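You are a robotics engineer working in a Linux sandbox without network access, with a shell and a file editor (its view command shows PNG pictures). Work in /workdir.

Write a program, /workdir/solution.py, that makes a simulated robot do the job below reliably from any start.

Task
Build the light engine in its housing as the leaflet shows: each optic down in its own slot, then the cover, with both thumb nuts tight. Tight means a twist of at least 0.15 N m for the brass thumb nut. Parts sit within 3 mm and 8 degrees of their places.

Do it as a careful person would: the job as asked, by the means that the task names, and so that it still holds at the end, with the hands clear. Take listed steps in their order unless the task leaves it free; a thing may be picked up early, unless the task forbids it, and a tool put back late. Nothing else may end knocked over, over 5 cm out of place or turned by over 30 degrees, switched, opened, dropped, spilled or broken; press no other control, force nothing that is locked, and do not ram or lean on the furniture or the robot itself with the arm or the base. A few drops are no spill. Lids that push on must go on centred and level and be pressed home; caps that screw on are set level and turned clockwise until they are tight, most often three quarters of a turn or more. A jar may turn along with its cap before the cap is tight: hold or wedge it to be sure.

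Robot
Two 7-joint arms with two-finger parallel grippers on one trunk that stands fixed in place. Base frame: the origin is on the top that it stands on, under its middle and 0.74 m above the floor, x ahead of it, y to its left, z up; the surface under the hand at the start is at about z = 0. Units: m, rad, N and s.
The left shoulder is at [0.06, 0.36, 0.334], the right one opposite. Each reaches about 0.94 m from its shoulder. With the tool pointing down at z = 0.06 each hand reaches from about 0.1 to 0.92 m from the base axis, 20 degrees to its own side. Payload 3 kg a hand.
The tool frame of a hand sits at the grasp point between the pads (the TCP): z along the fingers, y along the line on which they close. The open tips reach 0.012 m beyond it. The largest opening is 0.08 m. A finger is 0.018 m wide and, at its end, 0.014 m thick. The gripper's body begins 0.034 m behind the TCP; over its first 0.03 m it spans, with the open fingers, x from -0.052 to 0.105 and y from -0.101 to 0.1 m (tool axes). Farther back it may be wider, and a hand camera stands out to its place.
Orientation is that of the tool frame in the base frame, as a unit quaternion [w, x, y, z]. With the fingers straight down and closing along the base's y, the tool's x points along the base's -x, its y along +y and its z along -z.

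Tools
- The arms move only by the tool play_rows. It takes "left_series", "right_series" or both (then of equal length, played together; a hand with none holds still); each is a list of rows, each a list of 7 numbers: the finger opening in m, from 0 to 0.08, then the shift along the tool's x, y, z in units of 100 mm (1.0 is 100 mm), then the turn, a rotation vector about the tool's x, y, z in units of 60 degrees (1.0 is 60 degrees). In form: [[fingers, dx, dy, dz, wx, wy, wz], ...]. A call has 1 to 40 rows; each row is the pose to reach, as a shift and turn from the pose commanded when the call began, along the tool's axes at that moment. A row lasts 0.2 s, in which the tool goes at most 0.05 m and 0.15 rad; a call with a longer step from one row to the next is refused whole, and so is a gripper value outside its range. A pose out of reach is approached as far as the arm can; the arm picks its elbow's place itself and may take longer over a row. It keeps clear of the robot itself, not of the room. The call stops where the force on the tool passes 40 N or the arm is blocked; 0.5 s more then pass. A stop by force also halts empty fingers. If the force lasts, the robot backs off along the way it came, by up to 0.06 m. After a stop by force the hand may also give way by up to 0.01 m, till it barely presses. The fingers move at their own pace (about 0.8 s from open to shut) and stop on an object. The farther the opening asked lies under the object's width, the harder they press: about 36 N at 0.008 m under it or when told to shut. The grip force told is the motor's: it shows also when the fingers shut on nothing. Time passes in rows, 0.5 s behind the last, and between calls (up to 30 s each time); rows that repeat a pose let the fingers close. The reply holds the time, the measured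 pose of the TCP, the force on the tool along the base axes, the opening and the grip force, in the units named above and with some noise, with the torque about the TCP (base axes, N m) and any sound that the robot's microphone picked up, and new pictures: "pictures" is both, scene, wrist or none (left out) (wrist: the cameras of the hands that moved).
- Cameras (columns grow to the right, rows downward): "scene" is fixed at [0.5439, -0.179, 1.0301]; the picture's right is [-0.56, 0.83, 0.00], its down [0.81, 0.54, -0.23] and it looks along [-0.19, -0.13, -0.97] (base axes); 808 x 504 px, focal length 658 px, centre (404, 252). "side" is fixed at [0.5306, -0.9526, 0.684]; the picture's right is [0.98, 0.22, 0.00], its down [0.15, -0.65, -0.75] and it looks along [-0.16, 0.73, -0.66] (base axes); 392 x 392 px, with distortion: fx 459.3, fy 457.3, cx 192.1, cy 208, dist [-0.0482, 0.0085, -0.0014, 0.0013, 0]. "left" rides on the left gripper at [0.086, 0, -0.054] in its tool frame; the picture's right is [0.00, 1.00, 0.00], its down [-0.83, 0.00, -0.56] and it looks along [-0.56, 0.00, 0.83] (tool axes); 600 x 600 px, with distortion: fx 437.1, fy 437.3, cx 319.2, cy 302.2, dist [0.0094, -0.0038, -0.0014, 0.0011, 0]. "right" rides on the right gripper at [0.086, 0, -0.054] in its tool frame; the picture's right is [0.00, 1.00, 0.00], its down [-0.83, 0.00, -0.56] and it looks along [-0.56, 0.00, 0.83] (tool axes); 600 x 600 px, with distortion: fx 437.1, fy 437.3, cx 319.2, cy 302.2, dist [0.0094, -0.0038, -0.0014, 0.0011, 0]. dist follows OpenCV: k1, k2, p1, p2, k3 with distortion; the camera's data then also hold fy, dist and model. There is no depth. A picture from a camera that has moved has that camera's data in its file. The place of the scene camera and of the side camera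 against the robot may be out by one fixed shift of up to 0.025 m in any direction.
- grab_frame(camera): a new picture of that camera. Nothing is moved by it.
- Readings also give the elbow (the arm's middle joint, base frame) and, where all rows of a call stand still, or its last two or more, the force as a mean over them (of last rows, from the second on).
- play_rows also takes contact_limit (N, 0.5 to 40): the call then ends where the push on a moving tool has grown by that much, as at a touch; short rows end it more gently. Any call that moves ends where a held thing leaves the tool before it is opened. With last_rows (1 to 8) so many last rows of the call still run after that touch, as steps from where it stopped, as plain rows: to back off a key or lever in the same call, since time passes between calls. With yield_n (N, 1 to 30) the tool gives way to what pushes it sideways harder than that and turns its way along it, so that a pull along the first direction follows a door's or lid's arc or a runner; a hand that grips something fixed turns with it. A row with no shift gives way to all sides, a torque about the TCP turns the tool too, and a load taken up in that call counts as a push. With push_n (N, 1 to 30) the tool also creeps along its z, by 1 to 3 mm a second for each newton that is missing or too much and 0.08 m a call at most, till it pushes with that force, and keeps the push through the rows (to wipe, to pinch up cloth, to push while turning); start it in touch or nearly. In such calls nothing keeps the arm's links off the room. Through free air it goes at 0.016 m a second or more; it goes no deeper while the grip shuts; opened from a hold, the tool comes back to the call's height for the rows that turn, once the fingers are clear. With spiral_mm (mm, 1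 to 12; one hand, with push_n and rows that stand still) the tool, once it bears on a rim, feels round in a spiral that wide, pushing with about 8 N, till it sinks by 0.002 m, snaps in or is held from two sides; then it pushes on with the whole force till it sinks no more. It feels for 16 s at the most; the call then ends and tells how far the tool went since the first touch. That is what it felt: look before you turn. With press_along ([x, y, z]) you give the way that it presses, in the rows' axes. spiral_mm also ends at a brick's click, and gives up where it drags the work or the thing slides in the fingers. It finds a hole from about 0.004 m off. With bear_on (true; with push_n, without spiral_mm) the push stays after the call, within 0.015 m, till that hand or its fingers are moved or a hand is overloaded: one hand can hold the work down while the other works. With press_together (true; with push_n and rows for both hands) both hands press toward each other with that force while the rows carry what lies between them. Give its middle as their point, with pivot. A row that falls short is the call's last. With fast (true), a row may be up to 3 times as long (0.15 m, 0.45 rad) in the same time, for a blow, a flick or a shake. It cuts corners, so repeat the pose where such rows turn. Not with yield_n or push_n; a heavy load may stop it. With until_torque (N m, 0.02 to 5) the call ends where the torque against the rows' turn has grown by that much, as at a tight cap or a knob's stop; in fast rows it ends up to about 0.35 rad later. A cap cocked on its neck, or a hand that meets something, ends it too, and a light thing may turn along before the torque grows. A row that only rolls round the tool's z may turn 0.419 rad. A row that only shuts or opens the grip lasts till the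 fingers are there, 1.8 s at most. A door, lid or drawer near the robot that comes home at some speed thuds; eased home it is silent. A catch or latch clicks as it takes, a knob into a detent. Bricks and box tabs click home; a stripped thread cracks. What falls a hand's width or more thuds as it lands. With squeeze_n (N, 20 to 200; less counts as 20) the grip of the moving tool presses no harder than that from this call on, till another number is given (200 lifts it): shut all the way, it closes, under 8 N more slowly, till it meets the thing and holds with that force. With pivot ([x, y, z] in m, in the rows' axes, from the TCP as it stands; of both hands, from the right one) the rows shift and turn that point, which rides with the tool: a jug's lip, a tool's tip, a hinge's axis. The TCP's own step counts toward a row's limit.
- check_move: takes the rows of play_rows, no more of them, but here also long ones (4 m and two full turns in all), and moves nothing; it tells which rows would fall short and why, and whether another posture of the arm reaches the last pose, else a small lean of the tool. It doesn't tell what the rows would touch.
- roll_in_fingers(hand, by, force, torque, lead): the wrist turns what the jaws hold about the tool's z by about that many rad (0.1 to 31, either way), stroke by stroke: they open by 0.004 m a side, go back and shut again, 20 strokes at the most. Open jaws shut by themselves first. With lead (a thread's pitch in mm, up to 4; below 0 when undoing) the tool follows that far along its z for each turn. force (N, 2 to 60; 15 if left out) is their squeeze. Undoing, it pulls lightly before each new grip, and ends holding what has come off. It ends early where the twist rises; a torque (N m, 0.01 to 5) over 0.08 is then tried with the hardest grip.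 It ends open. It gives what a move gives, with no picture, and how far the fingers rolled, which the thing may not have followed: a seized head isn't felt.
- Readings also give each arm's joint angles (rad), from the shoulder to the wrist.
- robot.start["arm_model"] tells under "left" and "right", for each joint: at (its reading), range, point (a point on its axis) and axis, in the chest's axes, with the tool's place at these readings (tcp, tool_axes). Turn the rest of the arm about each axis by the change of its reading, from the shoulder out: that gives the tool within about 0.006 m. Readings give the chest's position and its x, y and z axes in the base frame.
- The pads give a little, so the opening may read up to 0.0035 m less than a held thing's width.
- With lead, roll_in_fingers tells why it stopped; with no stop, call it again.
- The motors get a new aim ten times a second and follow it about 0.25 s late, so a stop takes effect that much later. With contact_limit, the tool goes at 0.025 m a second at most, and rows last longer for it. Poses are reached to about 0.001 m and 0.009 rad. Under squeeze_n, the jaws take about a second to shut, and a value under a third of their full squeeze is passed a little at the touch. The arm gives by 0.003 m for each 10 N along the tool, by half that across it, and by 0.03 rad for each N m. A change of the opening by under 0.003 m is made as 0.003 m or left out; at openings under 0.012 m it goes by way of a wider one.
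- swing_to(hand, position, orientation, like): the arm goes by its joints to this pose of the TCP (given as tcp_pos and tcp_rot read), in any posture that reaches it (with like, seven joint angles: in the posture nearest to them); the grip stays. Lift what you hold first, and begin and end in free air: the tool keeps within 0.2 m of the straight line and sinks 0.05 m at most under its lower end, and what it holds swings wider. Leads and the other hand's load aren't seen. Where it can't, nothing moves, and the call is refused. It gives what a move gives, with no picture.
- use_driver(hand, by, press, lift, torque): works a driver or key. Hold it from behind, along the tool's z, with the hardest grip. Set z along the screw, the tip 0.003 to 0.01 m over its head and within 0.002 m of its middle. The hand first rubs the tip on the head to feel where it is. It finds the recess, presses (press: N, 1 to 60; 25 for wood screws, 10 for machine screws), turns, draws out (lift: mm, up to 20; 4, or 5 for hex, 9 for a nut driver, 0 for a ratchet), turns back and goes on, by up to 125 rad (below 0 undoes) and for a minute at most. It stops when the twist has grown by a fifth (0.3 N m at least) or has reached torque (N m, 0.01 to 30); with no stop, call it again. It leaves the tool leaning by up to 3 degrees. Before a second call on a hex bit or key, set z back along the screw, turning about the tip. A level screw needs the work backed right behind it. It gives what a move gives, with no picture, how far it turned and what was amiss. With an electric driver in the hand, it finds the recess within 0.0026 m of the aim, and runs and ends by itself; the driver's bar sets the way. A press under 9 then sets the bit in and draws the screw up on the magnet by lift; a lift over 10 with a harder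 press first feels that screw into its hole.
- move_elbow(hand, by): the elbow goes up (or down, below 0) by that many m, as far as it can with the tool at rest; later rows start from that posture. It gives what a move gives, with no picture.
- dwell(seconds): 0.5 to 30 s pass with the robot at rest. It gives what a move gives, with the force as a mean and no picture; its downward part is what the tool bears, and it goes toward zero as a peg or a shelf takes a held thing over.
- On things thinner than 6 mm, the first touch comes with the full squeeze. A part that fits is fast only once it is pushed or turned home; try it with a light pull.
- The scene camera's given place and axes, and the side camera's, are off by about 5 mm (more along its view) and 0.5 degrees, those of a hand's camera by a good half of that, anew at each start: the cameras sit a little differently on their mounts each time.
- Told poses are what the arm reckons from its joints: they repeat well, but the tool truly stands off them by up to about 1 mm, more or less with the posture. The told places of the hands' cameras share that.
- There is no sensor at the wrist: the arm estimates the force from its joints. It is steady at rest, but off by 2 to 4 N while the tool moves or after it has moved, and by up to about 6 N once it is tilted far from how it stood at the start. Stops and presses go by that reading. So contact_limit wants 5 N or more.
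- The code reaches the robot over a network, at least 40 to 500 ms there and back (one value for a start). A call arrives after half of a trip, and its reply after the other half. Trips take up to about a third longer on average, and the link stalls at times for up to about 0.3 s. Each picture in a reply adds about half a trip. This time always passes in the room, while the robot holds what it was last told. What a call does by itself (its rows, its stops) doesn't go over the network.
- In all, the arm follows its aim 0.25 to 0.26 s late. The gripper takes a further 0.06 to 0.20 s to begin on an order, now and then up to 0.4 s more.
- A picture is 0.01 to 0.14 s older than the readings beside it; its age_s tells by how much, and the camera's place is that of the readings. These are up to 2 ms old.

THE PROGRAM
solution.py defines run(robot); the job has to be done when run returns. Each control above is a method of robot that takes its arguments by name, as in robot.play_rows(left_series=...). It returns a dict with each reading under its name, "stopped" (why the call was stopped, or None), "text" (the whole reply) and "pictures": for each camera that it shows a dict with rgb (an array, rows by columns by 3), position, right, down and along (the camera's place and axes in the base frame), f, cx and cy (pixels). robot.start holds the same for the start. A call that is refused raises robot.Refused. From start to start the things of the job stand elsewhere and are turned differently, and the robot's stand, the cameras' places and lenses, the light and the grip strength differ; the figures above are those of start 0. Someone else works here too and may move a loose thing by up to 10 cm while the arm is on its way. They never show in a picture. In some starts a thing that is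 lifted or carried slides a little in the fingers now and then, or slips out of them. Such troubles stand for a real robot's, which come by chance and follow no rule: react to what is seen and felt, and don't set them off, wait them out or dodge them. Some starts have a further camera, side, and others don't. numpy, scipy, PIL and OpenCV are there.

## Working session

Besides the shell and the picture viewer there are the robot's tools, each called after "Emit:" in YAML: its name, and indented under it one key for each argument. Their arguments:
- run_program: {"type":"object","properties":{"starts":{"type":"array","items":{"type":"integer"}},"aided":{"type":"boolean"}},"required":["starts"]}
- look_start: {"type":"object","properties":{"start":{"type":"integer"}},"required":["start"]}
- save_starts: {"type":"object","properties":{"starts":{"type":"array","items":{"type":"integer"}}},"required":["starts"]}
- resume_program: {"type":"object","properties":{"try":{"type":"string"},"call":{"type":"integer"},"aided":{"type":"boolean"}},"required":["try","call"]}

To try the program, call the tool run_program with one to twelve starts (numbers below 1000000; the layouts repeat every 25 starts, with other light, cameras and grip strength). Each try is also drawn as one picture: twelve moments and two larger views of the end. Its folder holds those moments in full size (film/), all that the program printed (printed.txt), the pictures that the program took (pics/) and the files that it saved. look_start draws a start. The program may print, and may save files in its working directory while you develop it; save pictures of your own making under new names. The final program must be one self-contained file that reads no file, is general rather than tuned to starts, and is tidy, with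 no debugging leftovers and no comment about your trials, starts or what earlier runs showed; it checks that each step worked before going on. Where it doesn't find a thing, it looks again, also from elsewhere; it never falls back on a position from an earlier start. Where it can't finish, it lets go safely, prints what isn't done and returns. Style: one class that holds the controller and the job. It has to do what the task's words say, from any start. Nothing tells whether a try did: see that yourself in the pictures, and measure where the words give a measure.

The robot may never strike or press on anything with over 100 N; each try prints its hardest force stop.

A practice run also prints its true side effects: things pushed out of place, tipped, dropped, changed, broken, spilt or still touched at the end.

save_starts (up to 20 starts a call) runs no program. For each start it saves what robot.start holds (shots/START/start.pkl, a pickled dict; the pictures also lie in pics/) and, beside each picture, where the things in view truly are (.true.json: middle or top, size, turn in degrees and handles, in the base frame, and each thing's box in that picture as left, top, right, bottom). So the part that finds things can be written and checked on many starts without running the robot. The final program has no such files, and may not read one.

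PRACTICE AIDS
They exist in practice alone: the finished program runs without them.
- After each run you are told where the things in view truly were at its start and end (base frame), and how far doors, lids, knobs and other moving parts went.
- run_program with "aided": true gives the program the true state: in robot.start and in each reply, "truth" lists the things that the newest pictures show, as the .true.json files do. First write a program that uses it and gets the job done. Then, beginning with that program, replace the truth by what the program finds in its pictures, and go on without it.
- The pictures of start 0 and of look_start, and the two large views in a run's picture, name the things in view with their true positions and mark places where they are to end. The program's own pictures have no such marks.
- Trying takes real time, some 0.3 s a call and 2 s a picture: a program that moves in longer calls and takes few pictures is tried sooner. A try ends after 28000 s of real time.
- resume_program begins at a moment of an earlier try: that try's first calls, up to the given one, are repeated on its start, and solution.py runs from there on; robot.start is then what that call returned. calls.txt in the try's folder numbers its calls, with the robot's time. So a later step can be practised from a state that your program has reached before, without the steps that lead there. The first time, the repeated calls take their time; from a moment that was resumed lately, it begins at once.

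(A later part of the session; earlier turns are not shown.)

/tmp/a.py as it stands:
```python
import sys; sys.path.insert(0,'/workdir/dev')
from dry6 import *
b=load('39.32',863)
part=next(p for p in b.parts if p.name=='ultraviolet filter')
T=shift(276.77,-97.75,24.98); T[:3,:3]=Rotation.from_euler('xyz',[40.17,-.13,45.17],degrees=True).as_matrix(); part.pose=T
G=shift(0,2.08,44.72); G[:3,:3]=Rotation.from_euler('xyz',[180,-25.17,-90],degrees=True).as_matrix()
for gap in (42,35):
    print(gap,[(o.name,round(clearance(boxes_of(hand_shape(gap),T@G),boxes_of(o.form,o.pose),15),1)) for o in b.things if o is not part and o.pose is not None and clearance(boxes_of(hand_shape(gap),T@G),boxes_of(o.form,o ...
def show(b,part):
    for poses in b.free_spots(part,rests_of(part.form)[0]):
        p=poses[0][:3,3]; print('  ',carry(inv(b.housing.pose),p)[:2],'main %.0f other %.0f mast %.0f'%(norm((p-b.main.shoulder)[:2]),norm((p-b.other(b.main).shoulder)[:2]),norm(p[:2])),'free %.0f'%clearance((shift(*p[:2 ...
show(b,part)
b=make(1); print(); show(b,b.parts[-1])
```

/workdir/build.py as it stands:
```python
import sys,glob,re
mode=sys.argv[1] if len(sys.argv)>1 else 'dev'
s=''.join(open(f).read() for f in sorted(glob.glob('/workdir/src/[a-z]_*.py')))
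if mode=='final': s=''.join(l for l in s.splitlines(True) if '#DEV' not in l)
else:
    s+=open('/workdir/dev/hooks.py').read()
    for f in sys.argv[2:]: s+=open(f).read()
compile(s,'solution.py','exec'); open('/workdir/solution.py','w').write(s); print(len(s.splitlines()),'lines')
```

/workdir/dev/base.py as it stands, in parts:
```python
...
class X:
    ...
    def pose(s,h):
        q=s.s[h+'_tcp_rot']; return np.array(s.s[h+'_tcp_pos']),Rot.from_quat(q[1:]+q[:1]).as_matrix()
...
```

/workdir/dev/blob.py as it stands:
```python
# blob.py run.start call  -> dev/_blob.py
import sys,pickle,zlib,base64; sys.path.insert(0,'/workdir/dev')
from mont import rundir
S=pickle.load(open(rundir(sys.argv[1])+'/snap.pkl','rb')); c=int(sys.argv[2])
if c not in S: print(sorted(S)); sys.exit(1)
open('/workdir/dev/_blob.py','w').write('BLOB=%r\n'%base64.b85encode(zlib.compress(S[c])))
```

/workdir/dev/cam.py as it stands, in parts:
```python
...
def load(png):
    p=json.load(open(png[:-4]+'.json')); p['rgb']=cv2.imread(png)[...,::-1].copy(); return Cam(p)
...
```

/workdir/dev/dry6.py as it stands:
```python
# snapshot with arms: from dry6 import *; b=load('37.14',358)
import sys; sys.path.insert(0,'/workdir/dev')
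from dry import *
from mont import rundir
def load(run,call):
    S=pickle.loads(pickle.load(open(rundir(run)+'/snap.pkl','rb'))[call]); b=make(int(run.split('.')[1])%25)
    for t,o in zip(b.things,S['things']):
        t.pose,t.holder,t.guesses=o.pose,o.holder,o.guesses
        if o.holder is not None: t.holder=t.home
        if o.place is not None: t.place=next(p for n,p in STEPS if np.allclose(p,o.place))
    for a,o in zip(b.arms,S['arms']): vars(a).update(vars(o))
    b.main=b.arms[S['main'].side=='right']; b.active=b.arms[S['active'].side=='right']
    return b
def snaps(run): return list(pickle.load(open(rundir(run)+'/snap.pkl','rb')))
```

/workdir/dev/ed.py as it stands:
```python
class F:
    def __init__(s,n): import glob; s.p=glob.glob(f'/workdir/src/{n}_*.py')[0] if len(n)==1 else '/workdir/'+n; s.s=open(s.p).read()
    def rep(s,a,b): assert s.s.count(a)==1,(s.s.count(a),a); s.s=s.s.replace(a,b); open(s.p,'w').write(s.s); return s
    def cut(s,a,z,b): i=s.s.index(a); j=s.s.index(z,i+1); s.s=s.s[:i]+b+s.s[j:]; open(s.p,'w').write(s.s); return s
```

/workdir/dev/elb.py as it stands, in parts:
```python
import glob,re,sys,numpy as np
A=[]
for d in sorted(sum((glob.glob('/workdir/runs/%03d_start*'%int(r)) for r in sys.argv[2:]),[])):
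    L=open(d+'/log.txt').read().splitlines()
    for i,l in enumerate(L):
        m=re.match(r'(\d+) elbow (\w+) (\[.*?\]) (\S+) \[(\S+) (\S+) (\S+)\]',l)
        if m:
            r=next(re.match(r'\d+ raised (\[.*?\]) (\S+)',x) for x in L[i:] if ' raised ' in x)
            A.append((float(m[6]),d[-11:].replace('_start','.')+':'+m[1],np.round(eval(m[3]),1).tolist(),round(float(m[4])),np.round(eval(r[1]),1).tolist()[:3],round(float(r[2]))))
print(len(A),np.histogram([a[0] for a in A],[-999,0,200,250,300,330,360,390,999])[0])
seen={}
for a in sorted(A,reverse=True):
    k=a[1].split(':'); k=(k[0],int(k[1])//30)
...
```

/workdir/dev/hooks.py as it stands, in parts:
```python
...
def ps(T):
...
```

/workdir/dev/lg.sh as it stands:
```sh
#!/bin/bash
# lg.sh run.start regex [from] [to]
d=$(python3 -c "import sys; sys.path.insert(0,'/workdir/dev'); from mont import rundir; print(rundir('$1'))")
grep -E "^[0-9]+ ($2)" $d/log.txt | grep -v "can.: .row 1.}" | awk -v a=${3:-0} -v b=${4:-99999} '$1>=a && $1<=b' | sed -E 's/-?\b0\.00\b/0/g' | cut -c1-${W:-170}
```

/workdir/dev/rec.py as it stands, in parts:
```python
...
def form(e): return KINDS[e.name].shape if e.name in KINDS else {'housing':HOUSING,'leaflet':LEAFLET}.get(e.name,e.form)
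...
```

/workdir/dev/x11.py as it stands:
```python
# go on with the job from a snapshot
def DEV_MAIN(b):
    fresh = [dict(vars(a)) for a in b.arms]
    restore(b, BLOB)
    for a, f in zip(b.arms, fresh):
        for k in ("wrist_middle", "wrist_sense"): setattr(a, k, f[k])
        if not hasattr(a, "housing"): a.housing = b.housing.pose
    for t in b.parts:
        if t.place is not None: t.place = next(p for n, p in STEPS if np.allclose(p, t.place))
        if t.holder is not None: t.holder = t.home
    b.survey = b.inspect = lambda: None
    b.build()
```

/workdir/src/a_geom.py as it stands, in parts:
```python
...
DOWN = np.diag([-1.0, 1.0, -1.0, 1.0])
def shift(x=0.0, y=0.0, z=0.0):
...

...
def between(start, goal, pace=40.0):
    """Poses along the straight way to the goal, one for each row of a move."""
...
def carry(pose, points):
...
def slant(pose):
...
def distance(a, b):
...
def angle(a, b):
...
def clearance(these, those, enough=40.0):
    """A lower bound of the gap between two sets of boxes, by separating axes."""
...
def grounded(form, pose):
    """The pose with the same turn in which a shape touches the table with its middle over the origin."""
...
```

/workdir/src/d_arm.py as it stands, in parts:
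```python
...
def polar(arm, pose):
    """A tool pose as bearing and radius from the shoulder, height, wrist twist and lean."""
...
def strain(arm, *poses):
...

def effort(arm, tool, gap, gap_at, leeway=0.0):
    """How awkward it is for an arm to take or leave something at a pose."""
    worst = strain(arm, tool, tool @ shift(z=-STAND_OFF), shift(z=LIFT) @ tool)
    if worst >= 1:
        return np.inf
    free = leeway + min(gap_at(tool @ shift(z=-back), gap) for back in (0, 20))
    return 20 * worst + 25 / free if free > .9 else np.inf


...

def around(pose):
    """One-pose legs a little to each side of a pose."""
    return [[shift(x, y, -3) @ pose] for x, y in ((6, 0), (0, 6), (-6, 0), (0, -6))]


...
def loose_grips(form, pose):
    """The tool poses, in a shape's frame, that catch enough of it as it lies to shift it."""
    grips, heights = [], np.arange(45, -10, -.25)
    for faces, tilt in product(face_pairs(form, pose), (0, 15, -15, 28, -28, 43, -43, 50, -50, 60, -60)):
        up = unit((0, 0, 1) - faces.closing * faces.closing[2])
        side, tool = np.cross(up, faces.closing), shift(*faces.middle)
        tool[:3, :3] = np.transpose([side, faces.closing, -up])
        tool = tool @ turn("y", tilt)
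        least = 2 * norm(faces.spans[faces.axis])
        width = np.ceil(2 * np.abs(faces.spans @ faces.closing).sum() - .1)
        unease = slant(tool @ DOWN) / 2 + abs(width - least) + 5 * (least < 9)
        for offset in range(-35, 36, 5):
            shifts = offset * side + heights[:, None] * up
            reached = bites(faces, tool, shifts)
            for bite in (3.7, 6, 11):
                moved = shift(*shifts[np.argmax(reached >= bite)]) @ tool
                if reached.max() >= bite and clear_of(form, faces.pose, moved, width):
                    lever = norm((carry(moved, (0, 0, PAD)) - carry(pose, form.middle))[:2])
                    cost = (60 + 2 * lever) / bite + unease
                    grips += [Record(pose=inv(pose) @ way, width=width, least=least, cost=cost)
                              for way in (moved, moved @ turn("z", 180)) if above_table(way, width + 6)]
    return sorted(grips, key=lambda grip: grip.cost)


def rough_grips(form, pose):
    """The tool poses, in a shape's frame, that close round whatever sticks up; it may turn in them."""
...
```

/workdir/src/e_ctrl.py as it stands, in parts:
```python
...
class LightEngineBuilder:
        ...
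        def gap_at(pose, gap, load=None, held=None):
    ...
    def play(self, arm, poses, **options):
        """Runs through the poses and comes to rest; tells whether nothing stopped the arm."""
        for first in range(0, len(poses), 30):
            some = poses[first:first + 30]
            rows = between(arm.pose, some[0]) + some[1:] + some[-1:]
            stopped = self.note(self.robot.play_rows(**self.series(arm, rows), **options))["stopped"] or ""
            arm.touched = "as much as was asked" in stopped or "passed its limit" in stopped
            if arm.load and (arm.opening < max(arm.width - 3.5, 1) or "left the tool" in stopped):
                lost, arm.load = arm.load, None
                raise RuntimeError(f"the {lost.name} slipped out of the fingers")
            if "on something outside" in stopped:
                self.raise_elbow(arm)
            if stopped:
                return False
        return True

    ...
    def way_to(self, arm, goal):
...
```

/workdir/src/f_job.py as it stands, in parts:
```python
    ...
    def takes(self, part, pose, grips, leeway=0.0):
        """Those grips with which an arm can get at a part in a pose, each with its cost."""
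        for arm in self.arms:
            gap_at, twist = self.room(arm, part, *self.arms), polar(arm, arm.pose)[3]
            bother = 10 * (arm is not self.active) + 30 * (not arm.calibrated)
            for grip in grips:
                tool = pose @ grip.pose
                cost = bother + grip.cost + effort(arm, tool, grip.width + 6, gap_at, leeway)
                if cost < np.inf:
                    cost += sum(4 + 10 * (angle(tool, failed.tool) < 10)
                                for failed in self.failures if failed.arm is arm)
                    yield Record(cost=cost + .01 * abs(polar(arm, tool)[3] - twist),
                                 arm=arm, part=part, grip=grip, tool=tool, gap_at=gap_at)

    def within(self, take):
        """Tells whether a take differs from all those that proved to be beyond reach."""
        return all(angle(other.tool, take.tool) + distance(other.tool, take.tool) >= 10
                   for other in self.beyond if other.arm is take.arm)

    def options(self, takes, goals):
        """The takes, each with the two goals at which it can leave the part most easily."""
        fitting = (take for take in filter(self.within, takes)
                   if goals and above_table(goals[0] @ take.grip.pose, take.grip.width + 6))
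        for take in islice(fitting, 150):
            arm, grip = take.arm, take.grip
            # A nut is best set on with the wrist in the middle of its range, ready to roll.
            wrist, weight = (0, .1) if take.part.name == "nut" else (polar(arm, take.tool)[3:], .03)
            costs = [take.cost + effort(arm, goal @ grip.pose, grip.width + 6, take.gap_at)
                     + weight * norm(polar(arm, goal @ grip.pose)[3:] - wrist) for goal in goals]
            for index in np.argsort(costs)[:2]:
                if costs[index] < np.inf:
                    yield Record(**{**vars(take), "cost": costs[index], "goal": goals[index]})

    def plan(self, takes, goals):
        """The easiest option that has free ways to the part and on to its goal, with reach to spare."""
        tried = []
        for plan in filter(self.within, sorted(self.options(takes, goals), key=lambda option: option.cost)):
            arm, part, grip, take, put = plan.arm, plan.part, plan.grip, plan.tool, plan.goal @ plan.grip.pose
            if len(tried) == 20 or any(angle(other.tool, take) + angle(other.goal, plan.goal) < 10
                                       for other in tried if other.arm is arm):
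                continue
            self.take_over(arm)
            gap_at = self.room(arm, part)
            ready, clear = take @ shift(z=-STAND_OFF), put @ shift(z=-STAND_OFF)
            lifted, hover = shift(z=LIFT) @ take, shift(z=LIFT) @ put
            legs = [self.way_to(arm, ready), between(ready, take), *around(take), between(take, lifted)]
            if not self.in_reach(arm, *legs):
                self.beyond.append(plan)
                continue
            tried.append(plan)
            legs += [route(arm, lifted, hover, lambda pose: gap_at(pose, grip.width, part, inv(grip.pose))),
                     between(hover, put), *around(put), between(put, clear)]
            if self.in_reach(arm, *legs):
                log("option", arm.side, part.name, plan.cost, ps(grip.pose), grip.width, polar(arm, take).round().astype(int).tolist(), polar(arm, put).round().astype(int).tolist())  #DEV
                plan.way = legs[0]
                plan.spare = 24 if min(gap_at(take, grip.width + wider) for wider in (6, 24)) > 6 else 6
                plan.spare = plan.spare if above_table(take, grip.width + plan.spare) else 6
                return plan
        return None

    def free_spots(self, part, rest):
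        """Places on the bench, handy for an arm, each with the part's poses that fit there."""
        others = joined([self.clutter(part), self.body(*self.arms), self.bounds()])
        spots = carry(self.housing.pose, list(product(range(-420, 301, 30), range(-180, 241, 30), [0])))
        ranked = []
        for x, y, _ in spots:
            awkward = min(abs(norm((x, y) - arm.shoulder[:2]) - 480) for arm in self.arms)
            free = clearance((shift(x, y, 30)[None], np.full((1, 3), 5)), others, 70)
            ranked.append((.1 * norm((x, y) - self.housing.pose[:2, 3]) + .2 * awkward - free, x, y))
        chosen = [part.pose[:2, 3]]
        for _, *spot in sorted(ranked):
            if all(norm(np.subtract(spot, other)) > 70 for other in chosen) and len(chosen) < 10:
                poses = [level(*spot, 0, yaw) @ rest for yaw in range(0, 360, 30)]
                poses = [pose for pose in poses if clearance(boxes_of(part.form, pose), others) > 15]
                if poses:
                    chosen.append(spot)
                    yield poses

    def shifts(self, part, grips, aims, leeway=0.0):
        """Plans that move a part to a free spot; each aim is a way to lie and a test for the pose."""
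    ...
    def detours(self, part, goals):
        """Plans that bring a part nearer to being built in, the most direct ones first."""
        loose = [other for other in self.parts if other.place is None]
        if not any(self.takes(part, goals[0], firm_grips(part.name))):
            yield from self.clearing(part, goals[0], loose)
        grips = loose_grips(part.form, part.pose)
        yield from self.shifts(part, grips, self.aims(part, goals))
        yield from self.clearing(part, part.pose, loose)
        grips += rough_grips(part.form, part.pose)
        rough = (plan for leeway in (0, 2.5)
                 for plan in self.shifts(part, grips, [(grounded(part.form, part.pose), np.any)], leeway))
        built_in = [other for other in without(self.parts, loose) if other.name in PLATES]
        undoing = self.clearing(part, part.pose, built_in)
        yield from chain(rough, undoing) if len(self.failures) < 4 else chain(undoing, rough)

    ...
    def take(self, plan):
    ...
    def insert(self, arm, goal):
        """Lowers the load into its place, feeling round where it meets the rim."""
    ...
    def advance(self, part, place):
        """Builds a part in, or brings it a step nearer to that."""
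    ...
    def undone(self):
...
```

```bash
cd /workdir && python3 - <<'EOF'
import sys; sys.path.insert(0,'dev')
from ed import F
d=F('d')
d.rep('''    """How awkward it is for an arm to take or leave something at a pose."""''','''    """How awkward it is for an arm to take or leave something of a width at a pose."""''')
d.rep("def effort(arm, tool, gap, gap_at, leeway=0.0):","def effort(arm, tool, width, gap_at, leeway=0.0):")
d.rep('''    free = leeway + min(gap_at(tool @ shift(z=-back), gap) for back in (0, 20))
    return 20 * worst + 25 / free if free > .9 else np.inf''','''    free = leeway + min(gap_at(tool @ shift(z=-back), width + 6) for back in (0, 20))
    return 20 * worst + 25 / free if free > .9 and leeway + gap_at(tool, width) > .4 else np.inf''')
d.rep('''def around(pose):
    """One-pose legs a little to each side of a pose."""
    return [[shift(x, y, -3) @ pose] for x, y in ((6, 0), (0, 6), (-6, 0), (0, -6))]''','''def around(pose, margin):
    """One-pose legs a little to each side of a pose."""
    return [[shift(*margin * np.array([x, y, -.5])) @ pose] for x, y in ((1, 0), (0, 1), (-1, 0), (0, -1))]''')
d.rep("for offset in range(-35, 36, 5):","for offset in np.arange(-7, 8) * (5 if form.period else 2.5):")
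f=F('f')
f.rep('''        """Those grips with which an arm can get at a part in a pose, each with its cost."""''','''        """Those grips with which an arm can get at a part in a pose; leeway cuts the margins."""''')
f.rep("effort(arm, tool, grip.width + 6, gap_at, leeway)","effort(arm, tool, grip.width, gap_at, leeway)")
f.rep('''                    yield Record(cost=cost + .01 * abs(polar(arm, tool)[3] - twist),
                                 arm=arm, part=part, grip=grip, tool=tool, gap_at=gap_at)''','''                    yield Record(cost=cost + .01 * abs(polar(arm, tool)[3] - twist), arm=arm, part=part,
                                 grip=grip, tool=tool, gap_at=gap_at, margin=1.2 if leeway else 6)''')
f.rep('''        return all(angle(other.tool, take.tool) + distance(other.tool, take.tool) >= 10
                   for other in self.beyond if other.arm is take.arm)''','''        return all(angle(other.tool, take.tool) + distance(other.tool, take.tool) >= 1.6 * take.margin
                   for other in self.beyond if other.arm is take.arm and other.margin == take.margin)''')
f.rep("effort(arm, goal @ grip.pose, grip.width + 6, take.gap_at)","effort(arm, goal @ grip.pose, grip.width, take.gap_at)")
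f.rep('''            legs = [self.way_to(arm, ready), between(ready, take), *around(take), between(take, lifted)]
''','''            legs = [self.way_to(arm, ready), between(ready, take), *around(take, plan.margin),
                    between(take, lifted)]
''')
f.rep("*around(put), ","*around(put, 6), ")
f.rep('''            awkward = min(abs(norm((x, y) - arm.shoulder[:2]) - 480) for arm in self.arms)
''','''            awkward = abs(norm((x, y) - self.main.shoulder[:2]) - 470) + 2 * max(280 - norm((x, y)), 0)
''')
f.rep('''        grips += rough_grips(part.form, part.pose)
        rough = (plan for leeway in (0, 2.5)
                 for plan in self.shifts(part, grips, [(grounded(part.form, part.pose), np.any)], leeway))
''','''        as_it_lies = [(grounded(part.form, part.pose), np.any)]
        yield from self.shifts(part, grips, as_it_lies, .5)
        grips += rough_grips(part.form, part.pose) if part.form.period else []
        rough = (plan for leeway in (0, 2.5) for plan in self.shifts(part, grips, as_it_lies, leeway))
''')
EOF
cat >> /tmp/a.py <<'EOF'
b=load('39.32',863); part=next(p for p in b.parts if p.name=='ultraviolet filter'); part.pose=T
for _ in range(4):
    if part.place is None: b.advance(part,next(p for n,p in b.undone() if n==part.name))
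for nm,pl,lg in b.plans: print(lg, carry(inv(b.housing.pose),pl.goal[:3,3]))
print(ps(inv(b.housing.pose)@b.leaflet.pose))
EOF
python3 /tmp/a.py
```

```text
42 [('lens array', np.float64(2.5))]
35 [('lens array', np.float64(-1.0))]
   [-60. 240.] main 521 other 613 mast 500 free 66
   [ 30. 240.] main 547 other 703 mast 575 free 69
   [-180.  240.] main 511 other 493 mast 409 free 66
   [120. 240.] main 585 other 793 mast 653 free 71
   [150.  60.] main 457 other 842 mast 623 free 34
   [  90. -180.] main 271 other 871 mast 566 free 84
   [-210.  150.] main 423 other 472 mast 326 free 44
   [-390.  210.] main 530 other 285 mast 276 free 65
   [210. 240.] main 634 other 883 mast 735 free 73

   [150. 180.] main 463 other 403 mast 302 free 81
   [-330.   30.] main 472 other 903 mast 670 free 67
   [-390.  -60.] main 474 other 985 mast 724 free 112
   [240. 210.] main 521 other 310 mast 285 free 121
   [-420. -150.] main 471 other 1043 mast 760 free 128
   [-300.  150.] main 537 other 854 mast 668 free 79
   [-150.  150.] main 458 other 705 mast 528 free 44
   [-30. 150.] main 424 other 586 mast 420 free 44
   [ 60. 150.] main 419 other 497 mast 345 free 44
('option', 'right', 'ultraviolet filter', np.float64(24.184049002108353), '[0 6 26 | 180 -40 -90]', np.float64(36.0), [48, 339, 49, 42, 0, 0], [1, 457, 26, -136, 40, -1]) [150.   60.   -0.2]
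('option', 'right', 'ultraviolet filter', np.float64(16.998418258718853), '[0 0 29 | 180 0 90]', 36, [2, 457, 29, 43, 0, 0], [50, 340, 41, 40, 0, 0]) [-194.   68.   12.]
[55 127 -3 | 0 -0 -2]
```

```bash
cd /workdir && python3 - <<'EOF'
import sys; sys.path.insert(0,'dev')
from ed import F
f=F('f')
f.rep("clearance((shift(x, y, 30)[None], np.full((1, 3), 5)), others, 70)","clearance((shift(x, y, 110)[None], np.array([[5, 5, 110]])), others, 70)")
EOF
cat >> /tmp/a.py <<'EOF'
b=load('39.39',733); part=next(p for p in b.parts if p.name=='nut' and p.place is None); show(b,part)
tk=sorted(b.takes(part,part.pose,loose_grips(part.form,part.pose),.5),key=lambda t:t.cost); print(len(tk))
for t in tk[:12]: print(t.arm.side,'%.0f'%t.cost,'dir %.0f tilt %.0f'%(np.degrees(np.arctan2(-t.tool[1,2],-t.tool[0,2])),slant(t.tool@DOWN)),'cam up' if t.tool[2,0]>0 else 'cam down',(t.tool-part.pose)[:3,3],'strain %.2f gap %.1f'%(strain(t.arm,t.tool),t.gap_at(t.tool,28)), t.grip.width)
EOF
python3 /tmp/a.py | tail -n +3; python3 dev/blob.py 39.39 733 && python3 build.py dev dev/_blob.py dev/x11.py
```

```text
   [-210.  180.] main 453 other 467 mast 346 free 49
   [150.  60.] main 457 other 842 mast 623 free 34
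   [  90. -180.] main 271 other 871 mast 566 free 84
   [-390.  210.] main 530 other 285 mast 276 free 65
   [120. -30.] main 373 other 838 mast 583 free 31
   [ 180. -180.] main 357 other 951 mast 654 free 45
   [ 300. -180.] main 474 other 1060 mast 772 free 32
   [-120.    0.] main 274 other 603 mast 347 free 30
   [-150.  -90.] main 181 other 619 mast 314 free 52

   [150. 180.] main 463 other 403 mast 302 free 81
   [-330.   30.] main 472 other 903 mast 670 free 67
   [-390.  -60.] main 474 other 985 mast 724 free 112
   [240. 210.] main 521 other 310 mast 285 free 121
   [-420. -150.] main 471 other 1043 mast 760 free 128
   [-300.  150.] main 537 other 854 mast 668 free 79
   [-150.  150.] main 458 other 705 mast 528 free 44
   [-30. 150.] main 424 other 586 mast 420 free 44
   [ 60. 150.] main 419 other 497 mast 345 free 44
('option', 'right', 'ultraviolet filter', np.float64(17.377486836714038), '[0 6 18 | 180 -40 -90]', np.float64(36.0), [49, 340, 43, 41, 0, 0], [52, 455, 18, 23, -37, 15]) [-210.   180.    -0.2]
('option', 'right', 'ultraviolet filter', np.float64(18.40503545848112), '[0 0 29 | -180 0 -90]', 36, [51, 453, 29, 24, 0, 0], [50, 340, 41, 40, 0, 0]) [-194.   68.   12.]
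[55 127 -3 | 0 -0 -2]
   [ -0. 180.] main 466 other 627 mast 476 free 68
   [ 90. 180.] main 496 other 717 mast 556 free 74
   [180. 150.] main 514 other 809 mast 628 free 71
   [-90. 180.] main 452 other 537 mast 401 free 61
   [ 300. -180.] main 425 other 1014 mast 722 free 74
   [180. 240.] main 590 other 804 mast 663 free 76
   [ 210. -180.] main 337 other 933 mast 634 free 71
   [-360.  210.] main 540 other 266 mast 274 free 85
   [-180.  150.] main 426 other 453 mast 312 free 44
69
left 31 dir 73 tilt 28 cam down [ 2.2  7.2 18.8] strain 0.00 gap 4.5 22.0
left 35 dir 73 tilt 28 cam down [ 1.5  4.8 20. ] strain 0.00 gap 2.0 22.0
left 35 dir 88 tilt 28 cam down [ 0.2  7.5 18.8] strain 0.14 gap 3.4 22.0
left 38 dir 73 tilt 28 cam down [ 2.2  7.2 21.2] strain 0.00 gap 4.5 22.0
left 39 dir 103 tilt 43 cam up [-1.7  7.3 17. ] strain 0.12 gap 8.2 22.0
left 40 dir 73 tilt 28 cam down [ 1.5  4.8 22.5] strain 0.00 gap 2.3 22.0
left 40 dir 103 tilt 43 cam up [-1.1  4.9 19.5] strain 0.14 gap 5.8 22.0
left 41 dir 103 tilt 50 cam up [-1.1  4.9 19.2] strain 0.00 gap 5.6 22.0
left 42 dir 88 tilt 28 cam down [ 0.1  2.5 24. ] strain 0.07 gap 2.5 22.0
left 42 dir 88 tilt 28 cam down [ 0.2  7.5 21.2] strain 0.13 gap 3.4 22.0
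left 42 dir 88 tilt 28 cam down [ 0.2  5.  22.5] strain 0.10 gap 2.3 22.0
left 42 dir 103 tilt 50 cam up [-1.7  7.3 16.2] strain 0.00 gap 3.4 22.0
1995 lines
```

Emit:
resume_program:
  try: "039_start39"
  call: 733

```text
start 39: the program ran to its end; ended at 2050 s after 91 calls; force stops 0; side effects: none; picture: runs/042_start39/film.png
truly, at the start (base frame, m): ultraviolet filter middle [0.582, -0.378, 0.027], turned -78.0 degrees; lens array middle [0.488, -0.397, 0.027], turned -78.0 degrees; lens array middle [0.533, -0.455, 0.027], turned -78.0 degrees; polarising converter middle [0.627, -0.436, 0.027], turned -78.0 degrees; condenser middle [0.439, -0.475, 0.027], turned -78.0 degrees; yellow colour splitter middle [0.501, -0.462, 0.027], turned -78.0 degrees; pink colour splitter middle [0.519, -0.391, 0.027], turned -78.0 degrees; fold mirror middle [0.425, -0.411, 0.027], turned -78.0 degrees; fold mirror middle [0.595, -0.442, 0.027], turned -78.0 degrees; fold mirror middle [0.613, -0.371, 0.027], turned -78.0 degrees; relay lens middle [0.55, -0.384, 0.027], turned -78.0 degrees; blue picture panel middle [0.564, -0.449, 0.034], turned -78.0 degrees; green picture panel middle [0.456, -0.404, 0.034], turned -78.0 degrees; red picture panel middle [0.47, -0.468, 0.034], turned -78.0 degrees; cross prism middle [0.229, -0.416, 0.017], turned 65.0 degrees; flanged objective middle [0.161, -0.246, 0.02], turned -81.0 degrees
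truly, at the end (base frame, m): ultraviolet filter middle [0.244, -0.064, 0.031], turned 45.0 degrees; lens array middle [0.261, -0.082, 0.031], turned 45.0 degrees; lens array middle [0.278, -0.098, 0.031], turned 45.0 degrees; polarising converter middle [0.295, -0.115, 0.031], turned 45.0 degrees; condenser middle [0.313, -0.134, 0.031], turned 45.0 degrees; yellow colour splitter middle [0.343, -0.164, 0.031], turned -90.0 degrees; pink colour splitter middle [0.381, -0.202, 0.031], turned -90.0 degrees; fold mirror middle [0.296, -0.212, 0.031], turned -90.0 degrees; fold mirror middle [0.419, -0.239, 0.031], turned -90.0 degrees; fold mirror middle [0.37, -0.287, 0.031], turned 0.0 degrees; relay lens middle [0.394, -0.264, 0.031], turned -45.0 degrees; blue picture panel middle [0.316, -0.233, 0.038], turned -135.0 degrees; green picture panel middle [0.35, -0.233, 0.038], turned -45.0 degrees; red picture panel middle [0.35, -0.267, 0.038], turned -135.0 degrees; cross prism middle [0.333, -0.25, 0.029], turned 45.0 degrees; flanged objective middle [0.296, -0.287, 0.032], turned -45.0 degrees
All optics sit in their slots, the cover is on and both thumb nuts are tight.
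```

```bash
cd /workdir; W=170 dev/lg.sh 42.39 "SETBACK|found|STOP s|extra|END|REFUSED|CRASH|option|takes|gripped|short" | head -40; W=190 dev/lg.sh 39.25 ".*" 570 596 | grep -v short; W=190 dev/lg.sh 39.29 ".*" 462 480 | grep -v short
```

```text
1 takes nut 0 60
2 short (row 14: the arm would meet the robot's body; short by 0.01 m and 0.0 rad; no clear posture reaches the last pose from h
3 short (row 17: the arm would meet the robot's body; short by 0.008 m and 0.0 rad; no clear posture reaches the last pose from 
4 short (row 16: the arm would meet the robot's body; short by 0.02 m and 0.0 rad; no clear posture reaches the last pose from h
10 short (row 23: the arm would meet the robot's body; short by 0.013 m and 0.052 rad; another posture of the arm reaches the las
11 short (row 23: the arm would meet the robot's body; short by 0.008 m and 0.0 rad; another posture of the arm reaches the last 
12 short (row 22: the arm would meet the robot's body; short by 0.007 m and 0.0 rad; another posture of the arm reaches the last 
13 short (row 21: the arm would meet the robot's body; short by 0.01 m and 0.0 rad; another posture of the arm reaches the last p
14 short (row 21: the arm would meet the robot's body; short by 0.015 m and 0.0 rad; another posture of the arm reaches the last 
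15 short (row 22: the arm would meet the robot's body; short by 0.027 m and 0.0 rad; no clear posture reaches the last pose from 
16 short (row 22: the arm would meet the robot's body; short by 0.02 m and 0.087 rad; no clear posture reaches the last pose from
16 takes nut 0.50 69
17 short (row 22: the arm would meet the robot's body; short by 0.008 m and 0.0 rad; no clear posture reaches the last pose from 
18 short (row 27: the arm would meet the robot's body; short by 0.03 m and 0.0 rad; no clear posture reaches the last pose from h
19 short (row 22: the arm would meet the robot's body; short by 0.013 m and 0.0 rad; no clear posture reaches the last pose from 
20 short (row 22: the arm would meet the robot's body; short by 0.007 m and 0.0 rad; no clear posture reaches the last pose from 
21 short (row 22: the arm would meet the robot's body; short by 0.013 m and 0.0 rad; no clear posture reaches the last pose from 
22 short (row 22: the arm would meet the robot's body; short by 0.018 m and 0.0 rad; no clear posture reaches the last pose from 
23 short (row 22: the arm would meet the robot's body; short by 0.008 m and 0.0 rad; no clear posture reaches the last pose from 
24 short (row 22: the arm would meet the robot's body; short by 0.013 m and 0.0 rad; no clear posture reaches the last pose from 
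25 short (row 27: the arm would meet the robot's body; short by 0.029 m and 0.0 rad; no clear posture reaches the last pose from 
26 short (row 22: the arm would meet the robot's body; short by 0.008 m and 0.0 rad; no clear posture reaches the last pose from 
27 short (row 22: the arm would meet the robot's body; short by 0.01 m and 0.0 rad; no clear posture reaches the last pose from h
28 short (row 22: the arm would meet the robot's body; short by 0.014 m and 0.0 rad; no clear posture reaches the last pose from 
29 short (row 23: the arm would meet the robot's body; short by 0.003 m and 0.0 rad; another posture of the arm reaches the last 
30 short (row 22: the arm would meet the robot's body; short by 0.007 m and 0.0 rad; another posture of the arm reaches the last 
31 short (row 23: the arm would meet the robot's body; short by 0.013 m and 0.052 rad; another posture of the arm reaches the las
32 short (row 23: the arm would meet the robot's body; short by 0.003 m and 0.0 rad; another posture of the arm reaches the last 
33 short (row 22: the arm would meet the robot's body; short by 0.01 m and 0.0 rad; another posture of the arm reaches the last p
35 option right nut 66.92 [-1.94 7.24 19.75 | 180.00 -50.00 -75.00] 22.00 [86, 128, 20, -43, -2, 50] [20, 502, 20, -67, 19, 46]
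42 gripped 20.90 [-1.00 1.20 3.00] [-0.21 0.17 -0.64 | 0.24 -0.06 0.02]
58 found nut slant 0 [88.68 179.26 7.96]   
60 option right nut 8.84 [0 0 16.50 | 180.00 0 -30.00] 22 [21, 494, 17, 101, 0, 0] [14, 395, 71, -14, 0, 0]
66 gripped 21.60 [-2.00 0.20 2.80] [0.57 0.10 -0.80 | -0.33 0.16 0.14]
91 END sim 2050.20 cpu 61.10 wall 207.22
571 takes nut 0 373
573 option left nut 15.15 [0 0 21.75 | 180.00 0 90.00] 22.00 [-84, 566, 22, 45, 0, 0] [-79, 486, 22, 4, 0, 0]
579 locate nut 0.92 137 [115.27 -202.75 0 | 0 0 5.62] [-1.45 0.44 0 | 0 0 0]
583 gripped 20.80 [-0.30 -2.00 0.80] [-0.20 0.51 -0.55 | -0.01 0.16 -0.05]
588 STOP stopped in row 19 (left hand): the force on the tool passed its limit at 40 N (the readings are from after the stop); the commanded pose is now the measured one
588 lowered 0.20 [-0.26 0.33 -0.20 | 0.18 0.21 -0.16] [0.20 0.50 0.20] [1.365, 0.473, 0.005, 2.396]
462 raised [0.911, 0.97, 0.457, 1.386, -0.428, 0.639, -0.164] 69.84 79.60
463 elbow left [0.909, 0.967, 0.457, 1.391, -0.429, 0.635, -0.164] 70.58 [-378.33 165.04 452.43]
464 raised [0.911, 0.967, 0.457, 1.391, -0.429, 0.637, -0.164] 70.99 79.60
465 locate objective 0.93 230 [256.58 -406.31 0 | 0 0 -93.56] [0.52 -0.19 0 | 0 0 -0.50]
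469 gripped 4.30 [1.40 -1.30 0.10] [0.12 -0.57 -0.50 | 0.09 -0.21 -0.06]
475 STOP stopped in row 5 (left hand): the force on the tool passed its limit at 40 N (the readings are from after the stop); the commanded pose is now the measured one
478 STOP touch
478 lowered 22.70 [-5.82 -0.76 -21.94 | 0.13 -0.18 -0.21] [0.20 -0.30 -1.80] [0.724, 0.635, 0.098, 1.972]
479 STOP touch
479 lowered 11.60 [-3.67 0.27 -11.03 | 0.16 0.18 0.15] [0.30 -0.50 -1.50] [0.721, 0.661, 0.096, 1.958]
```

```bash
cd /workdir; for s in 51 28 29 31 33 35 37 41 45 32 39; do echo "== $s: $(dev/lg.sh 39.$s "SETBACK|extra|REFUSED" 0 $( [ $s = 32 -o $s = 39 ] && echo 733 || echo 9999) | sed -E "s/SETBACK (the )?//; s/slipped out of the fingers/slip/; s/extra \{'(left|right) hand out of reach.*\(row [0-9]+: (.{28}).*/OOR \1 \2/" | cut -c1-70 | tr '\n' ';')"; done; python3 dev/elb.py 1 39.25 39.51 39.28 39.29 39.31 39.32 39.33 39.35 39.37 39.41 39.45 39.39 2>&1 | cut -c1-150 | tail -24
```

```text
== 51: 95 prism is not where it was;144 extra {'the right forearm leant on something, up to 34 N': ''};148 extra {'the right forearm leant on something, up to 42 N': ''};149 extra {'right hand out of reach, approached as far as the arm can';191 extra {'the right forearm leant on something, up to 25 N': ''};194 fingers did not close on the prism;942 cover slip;964 cover slip;987 cover slip;
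== 28: 
== 29: 626 nut is not where it was;629 REFUSED swing_to it found no way there; nothing moved;639 OOR left the arm would meet the robot;640 OOR left the arm would meet the robot;652 REFUSED swing_to it found no way there; nothing moved;755 fingers did not close on the nut;
== 31: 
== 33: 
== 35: 254 yellow splitter slip;401 fingers did not close on the objective;
== 37: 409 condenser slip;442 condenser slip;
== 41: 588 nut is not where it was;667 REFUSED swing_to it found no way there; nothing moved;671 REFUSED swing_to it found no way there; nothing moved;681 REFUSED swing_to it found no way there; nothing moved;684 REFUSED swing_to it found no way there; nothing moved;
== 45: 
== 32: 167 blue panel slip;231 mirror slip;258 fingers did not close on the mirror;373 fingers did not close on the mirror;404 fingers did not close on the mirror;548 fingers did not close on the mirror;605 fingers did not close on the mirror;635 fingers did not close on the mirror;
== 39: 143 green panel slip;400 lens array slip;
Traceback (most recent call last):
  File "/workdir/dev/elb.py", line 3, in <module>
    for d in sorted(sum((glob.glob('/workdir/runs/%03d_start*'%int(r)) for r in sys.argv[2:]),[])):
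                    ~~~^^^^^^^^^^^^^^^^^^^^^^^^^^^^^^^^^^^^^^^^^^^^^^^^^^^^^^^^^^^^^^^^^^^^^^^^^^
  File "/workdir/dev/elb.py", line 3, in <genexpr>
    for d in sorted(sum((glob.glob('/workdir/runs/%03d_start*'%int(r)) for r in sys.argv[2:]),[])):
                                                               ~~~^^^
ValueError: invalid literal for int() with base 10: '39.25'
```

```bash
cd /workdir && W=175 dev/lg.sh 39.51 ".*" 86 200 | grep -v "short\|^[0-9]* cal \|seek" | head -60; sed -n '140,150p' runs/039_start51/calls.txt | tr '\n' ';'
```

```text
90 option right prism 33.83 [0 0 26.00 | -180.00 15.00 -90.00] 26 [82, 584, 26, 29, 14, -4] [68, 600, 38, 22, 14, -6]
92 elbow right [0.867, 0.508, 0.438, 2.208, -0.213, 0.332, -1.504] 66.41 [333.80 183.15 575.28]
93 raised [1.087, 0.469, 0.244, 2.211, 0.065, 0.325, -1.705] 31.98 80.10
95 locate prism 0.01 260 [139.20 218.06 0 | 0 0 66.18] [-0.58 1.57 0 | 0 0 0.34]
95 SETBACK the prism is not where it was
108 rack 0.83 1161 [111.46 69.74 0.23 | 0 0 -136.85]
108 candidate prism 3 0.87 165.30 [167.01 273.48 0.82 | 0.66 -0.77 -115.66]
110 elbow right [0.894, 0.583, 0.463, 1.93, -0.215, 0.658, -1.166] 66.42 [318.83 174.03 558.32]
111 raised [0.894, 0.583, 0.463, 1.93, -0.215, 0.658, -1.166] 66.42 80.10
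120 examined prism 6 0.86 383.55 [166.76 274.22 0.31 | -0.31 0.16 -115.57]
120 found prism slant 0 [25.72 -135.15 17.17]   
121 takes prism 0 164
123 option right prism 32.68 [0 0 37.75 | 180.00 28.00 90.00] 26.00 [80, 643, 38, 29, 27, -8] [48, 462, 38, -63, -9, -27]
124 elbow right [0.721, 0.597, 0.597, 2.192, -0.19, 0.188, -0.661] 101.28 [313.40 204.96 557.80]
125 raised [1.143, 0.503, 0.253, 2.164, 0.567, 0.234, -1.223] 24.55 80.10
128 locate prism 0.97 247 [166.39 274.06 0 | 0 0 -115.56] [0.26 -0.36 0 | 0 0 0.01]
132 gripped 25.20 [1.40 -0.10 0.90] [-0.36 -0.27 -0.20 | 0.06 -0.02 0.03]
135 elbow right [0.719, 0.579, 0.579, 2.051, 0.239, 0.478, -1.445] 79.39 [315.79 206.65 562.01]
136 raised [0.86, 0.539, 0.44, 2.04, 0.401, 0.503, -1.555] 53.94 25.20
142 elbow right [-0.065, 0.442, 0.77, 2.482, -2.075, 0.377, 2.075] 102.55 [382.53 339.68 595.24]
143 raised [-0.063, 0.442, 0.768, 2.482, -2.073, 0.377, 2.072] 102.58 25.20
144 STOP stopped in row 17 (right hand): the arm was blocked (forearm on something outside); the commanded pose is now the measured one
144 extra {'the right forearm leant on something, up to 34 N': ''}
144 elbow right [-0.283, 0.707, 0.956, 2.477, -2.131, 0.6, 1.953] 182.64 [375.38 415.73 545.41]
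145 raised [-0.134, 0.602, 0.826, 2.456, -2.135, 0.494, 2.044] 141.25 25.20
145 lowered 2.80 [-2.09 0.55 -2.06 | 0.11 0.38 0.01] [-0.20 -1.50 0.70] [-0.134, 0.602, 0.826, 2.456]
146 lowered 0.30 [0.21 0.14 -0.45 | -0.03 -0.03 0.02] [0 -2.00 4.70] [-0.293, 0.721, 0.96, 2.48]
148 STOP stopped in row 3 (right hand): the arm was blocked (forearm on something outside); the commanded pose is now the measured one
148 extra {'the right forearm leant on something, up to 42 N': ''}
148 elbow right [-0.358, 0.703, 1.03, 2.519, -2.126, 0.621, 1.936] 192.19 [387.91 422.52 549.26]
149 extra {'right hand out of reach, approached as far as the arm can': 'row 1', 'the right forearm leant on something, up to 6 N': ''}
149 raised [-0.164, 0.56, 0.859, 2.491, -2.135, 0.48, 2.063] 137.53 32.20
151 elbow right [-0.236, 0.55, 0.915, 2.501, -1.957, 0.442, 1.939] 150.02 [385.62 379.40 578.35]
152 raised [0.045, 0.429, 0.648, 2.473, -1.972, 0.293, 2.054] 96.35 32.20
153 elbow right [0.01, 0.347, 0.663, 2.543, -1.36, 0.202, 1.592] 94.37 [394.32 318.05 610.38]
154 raised [0.295, 0.29, 0.384, 2.56, -1.241, 0.112, 1.525] 61.39 32.20
159 unroll [-0.276, -0.141, 1.119, 2.433, 0.286, 0.904, 0.532] [50.15 452.53 219.70 -89.05 5.90 6.11] 255.70
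160 unrolled [0.724, -0.066, 0.12, 2.442, 0.14, 0.874, 0.644] [-0.11 0.09 -0.02 | -0.22 -0.24 -0.02] 258.10 32.20
173 rack 0.84 180 [111.09 69.68 -0.09 | 0 0 -136.94]
173 examined prism 3 0.81 162.95 [366.22 -14.75 0.37 | 0.66 0.04 120.13]
173 found prism slant 0 [90.53 209.84 17.38]   
175 option right prism 33.27 [0 0 26.00 | 180.00 30.00 90.00] 26 [48, 462, 26, -63, -9, -28] [68, 600, 38, -68, -12, -28]
179 unroll [0.36, -0.239, 0.529, 2.737, -0.049, 0.269, -0.909] [48.78 456.65 228.30 12.17 -6.87 -19.80] 308.00
180 unrolled [0.649, -0.211, 0.199, 2.728, -0.276, 0.283, -0.749] [-0.22 -0.41 -0.04 | 0 0 0] 309.30 79.80
182 unroll [-0.539, -0.037, 1.241, 2.649, -1.587, 0.058, 1.635] [49.32 442.64 165.60 -57.34 -9.75 -27.63] 312.90
183 unrolled [-0.01, -0.017, 0.714, 2.651, -1.595, 0.08, 1.63] [-0.07 -0.46 -0.27 | 0.08 -0.09 -0.28] 315.70 79.80
184 elbow right [-0.33, 0.571, 1.025, 2.569, -2.166, 0.557, 2.068] 156.99 [395.50 390.73 578.38]
185 raised [-0.328, 0.571, 1.023, 2.569, -2.166, 0.557, 2.068] 157.04 79.80
186 elbow right [-0.354, 0.59, 1.044, 2.574, -2.166, 0.574, 2.053] 163.89 [397.60 397.16 575.39]
187 raised [-0.319, 0.56, 1.014, 2.569, -2.169, 0.546, 2.077] 153.13 79.80
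188 locate prism 0.74 258 [366.62 -14.63 0 | 0 0 119.35] [-0.11 -0.20 0 | 0 0 -0.78]
191 STOP stopped in row 4 (right hand): the arm was blocked (forearm on something outside); the commanded pose is now the measured one
191 extra {'the right forearm leant on something, up to 25 N': ''}
191 elbow right [-0.351, 0.73, 1.028, 2.532, -2.196, 0.681, 1.998] 195.59 [384.49 426.14 542.34]
192 raised [-0.26, 0.648, 0.953, 2.517, -2.197, 0.606, 2.068] 165.65 49.90
192 gripped 49.90 [-0.40 -0.20 0.90] [-0.03 0.68 -21.11 | 0.36 0.03 -0.26]
194 SETBACK the fingers did not close on the prism
196 elbow right [-0.497, 0.555, 1.192, 2.615, -1.939, 0.545, 1.913] 172.13 [421.67 398.10 587.37]
197 raised [-0.253, 0.367, 0.963, 2.587, -1.941, 0.361, 2.03] 106.36 49.90
198 elbow right [-0.304, 0.307, 0.99, 2.615, -1.401, 0.267, 1.635] 102.65 [424.80 327.02 623.29]
140 229.7 s play_rows;141 231.5 s play_rows;142 233.6 s play_rows;143 234.5 s move_elbow;144 239.1 s play_rows;145 240.1 s move_elbow;146 242.1 s play_rows;147 243.9 s play_rows;148 245.0 s play_rows;149 246.1 s move_elbow;150 246.3 s check_move;
```

View /workdir/runs/039_start51/film.png

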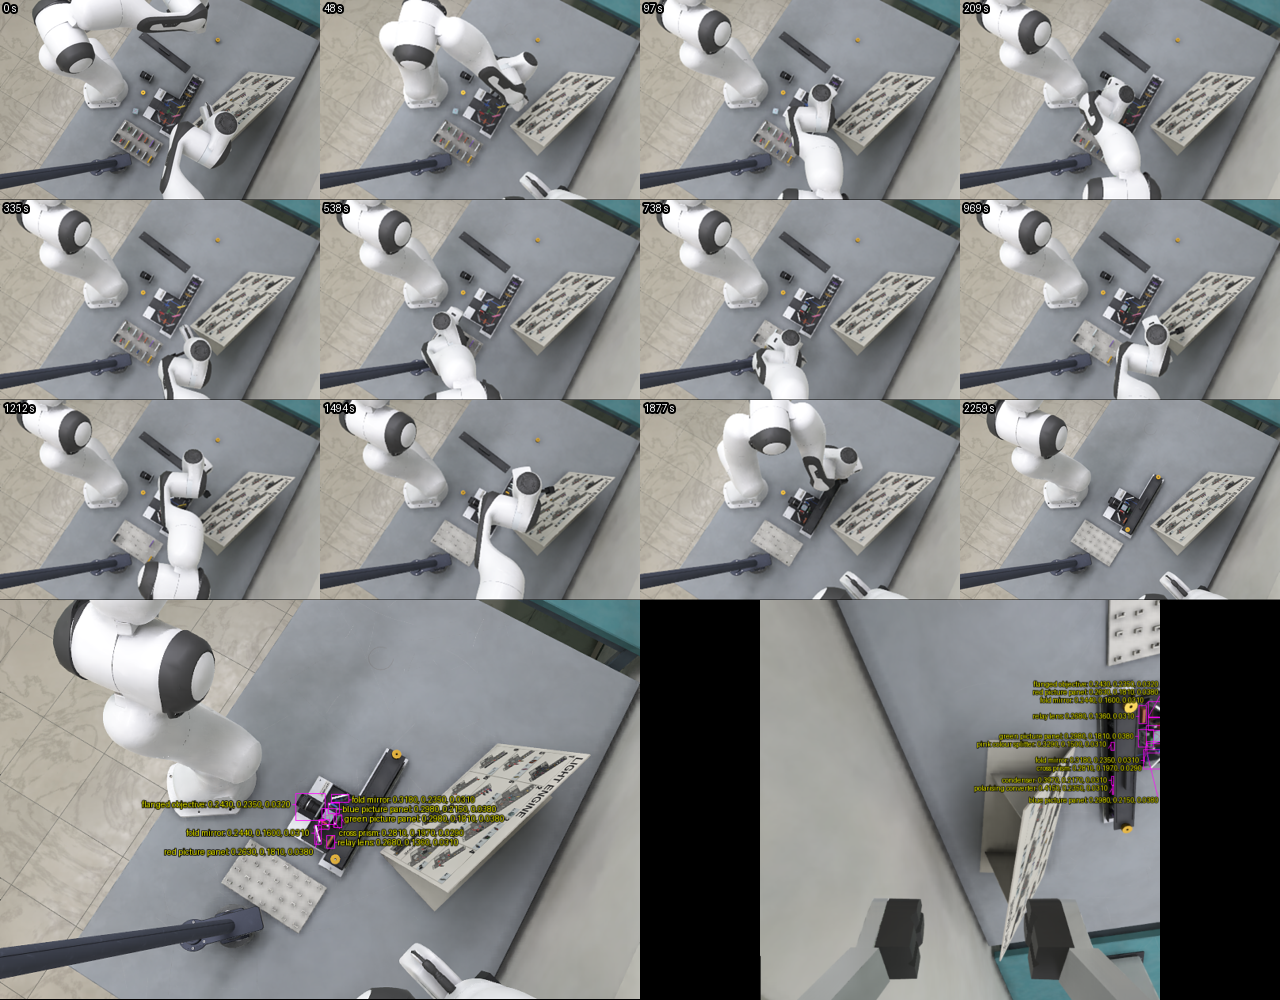

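```bash
cd /workdir && cat dev/elb.py | head -20; python3 dev/elb.py 1 39 37 2>&1 | cut -c1-170 | tail -44
```

```text
import glob,re,sys,numpy as np
A=[]
for d in sorted(sum((glob.glob('/workdir/runs/%03d_start*'%int(r)) for r in sys.argv[2:]),[])):
    L=open(d+'/log.txt').read().splitlines()
    for i,l in enumerate(L):
        m=re.match(r'(\d+) elbow (\w+) (\[.*?\]) (\S+) \[(\S+) (\S+) (\S+)\]',l)
        if m:
            r=next(re.match(r'\d+ raised (\[.*?\]) (\S+)',x) for x in L[i:] if ' raised ' in x)
            A.append((float(m[6]),d[-11:].replace('_start','.')+':'+m[1],np.round(eval(m[3]),1).tolist(),round(float(m[4])),np.round(eval(r[1]),1).tolist()[:3],round(float(r[2]))))
print(len(A),np.histogram([a[0] for a in A],[-999,0,200,250,300,330,360,390,999])[0])
seen={}
for a in sorted(A,reverse=True):
    k=a[1].split(':'); k=(k[0],int(k[1])//30)
    if k not in seen and len(seen)<int(sys.argv[1]): seen[k]=1; print(*a)
447 [ 92 144  85  69  35   8   8   6]
426.14 039.51:191 [-0.4, 0.7, 1.0, 2.5, -2.2, 0.7, 2.0] 196 [-0.3, 0.6, 1.0] 166
```

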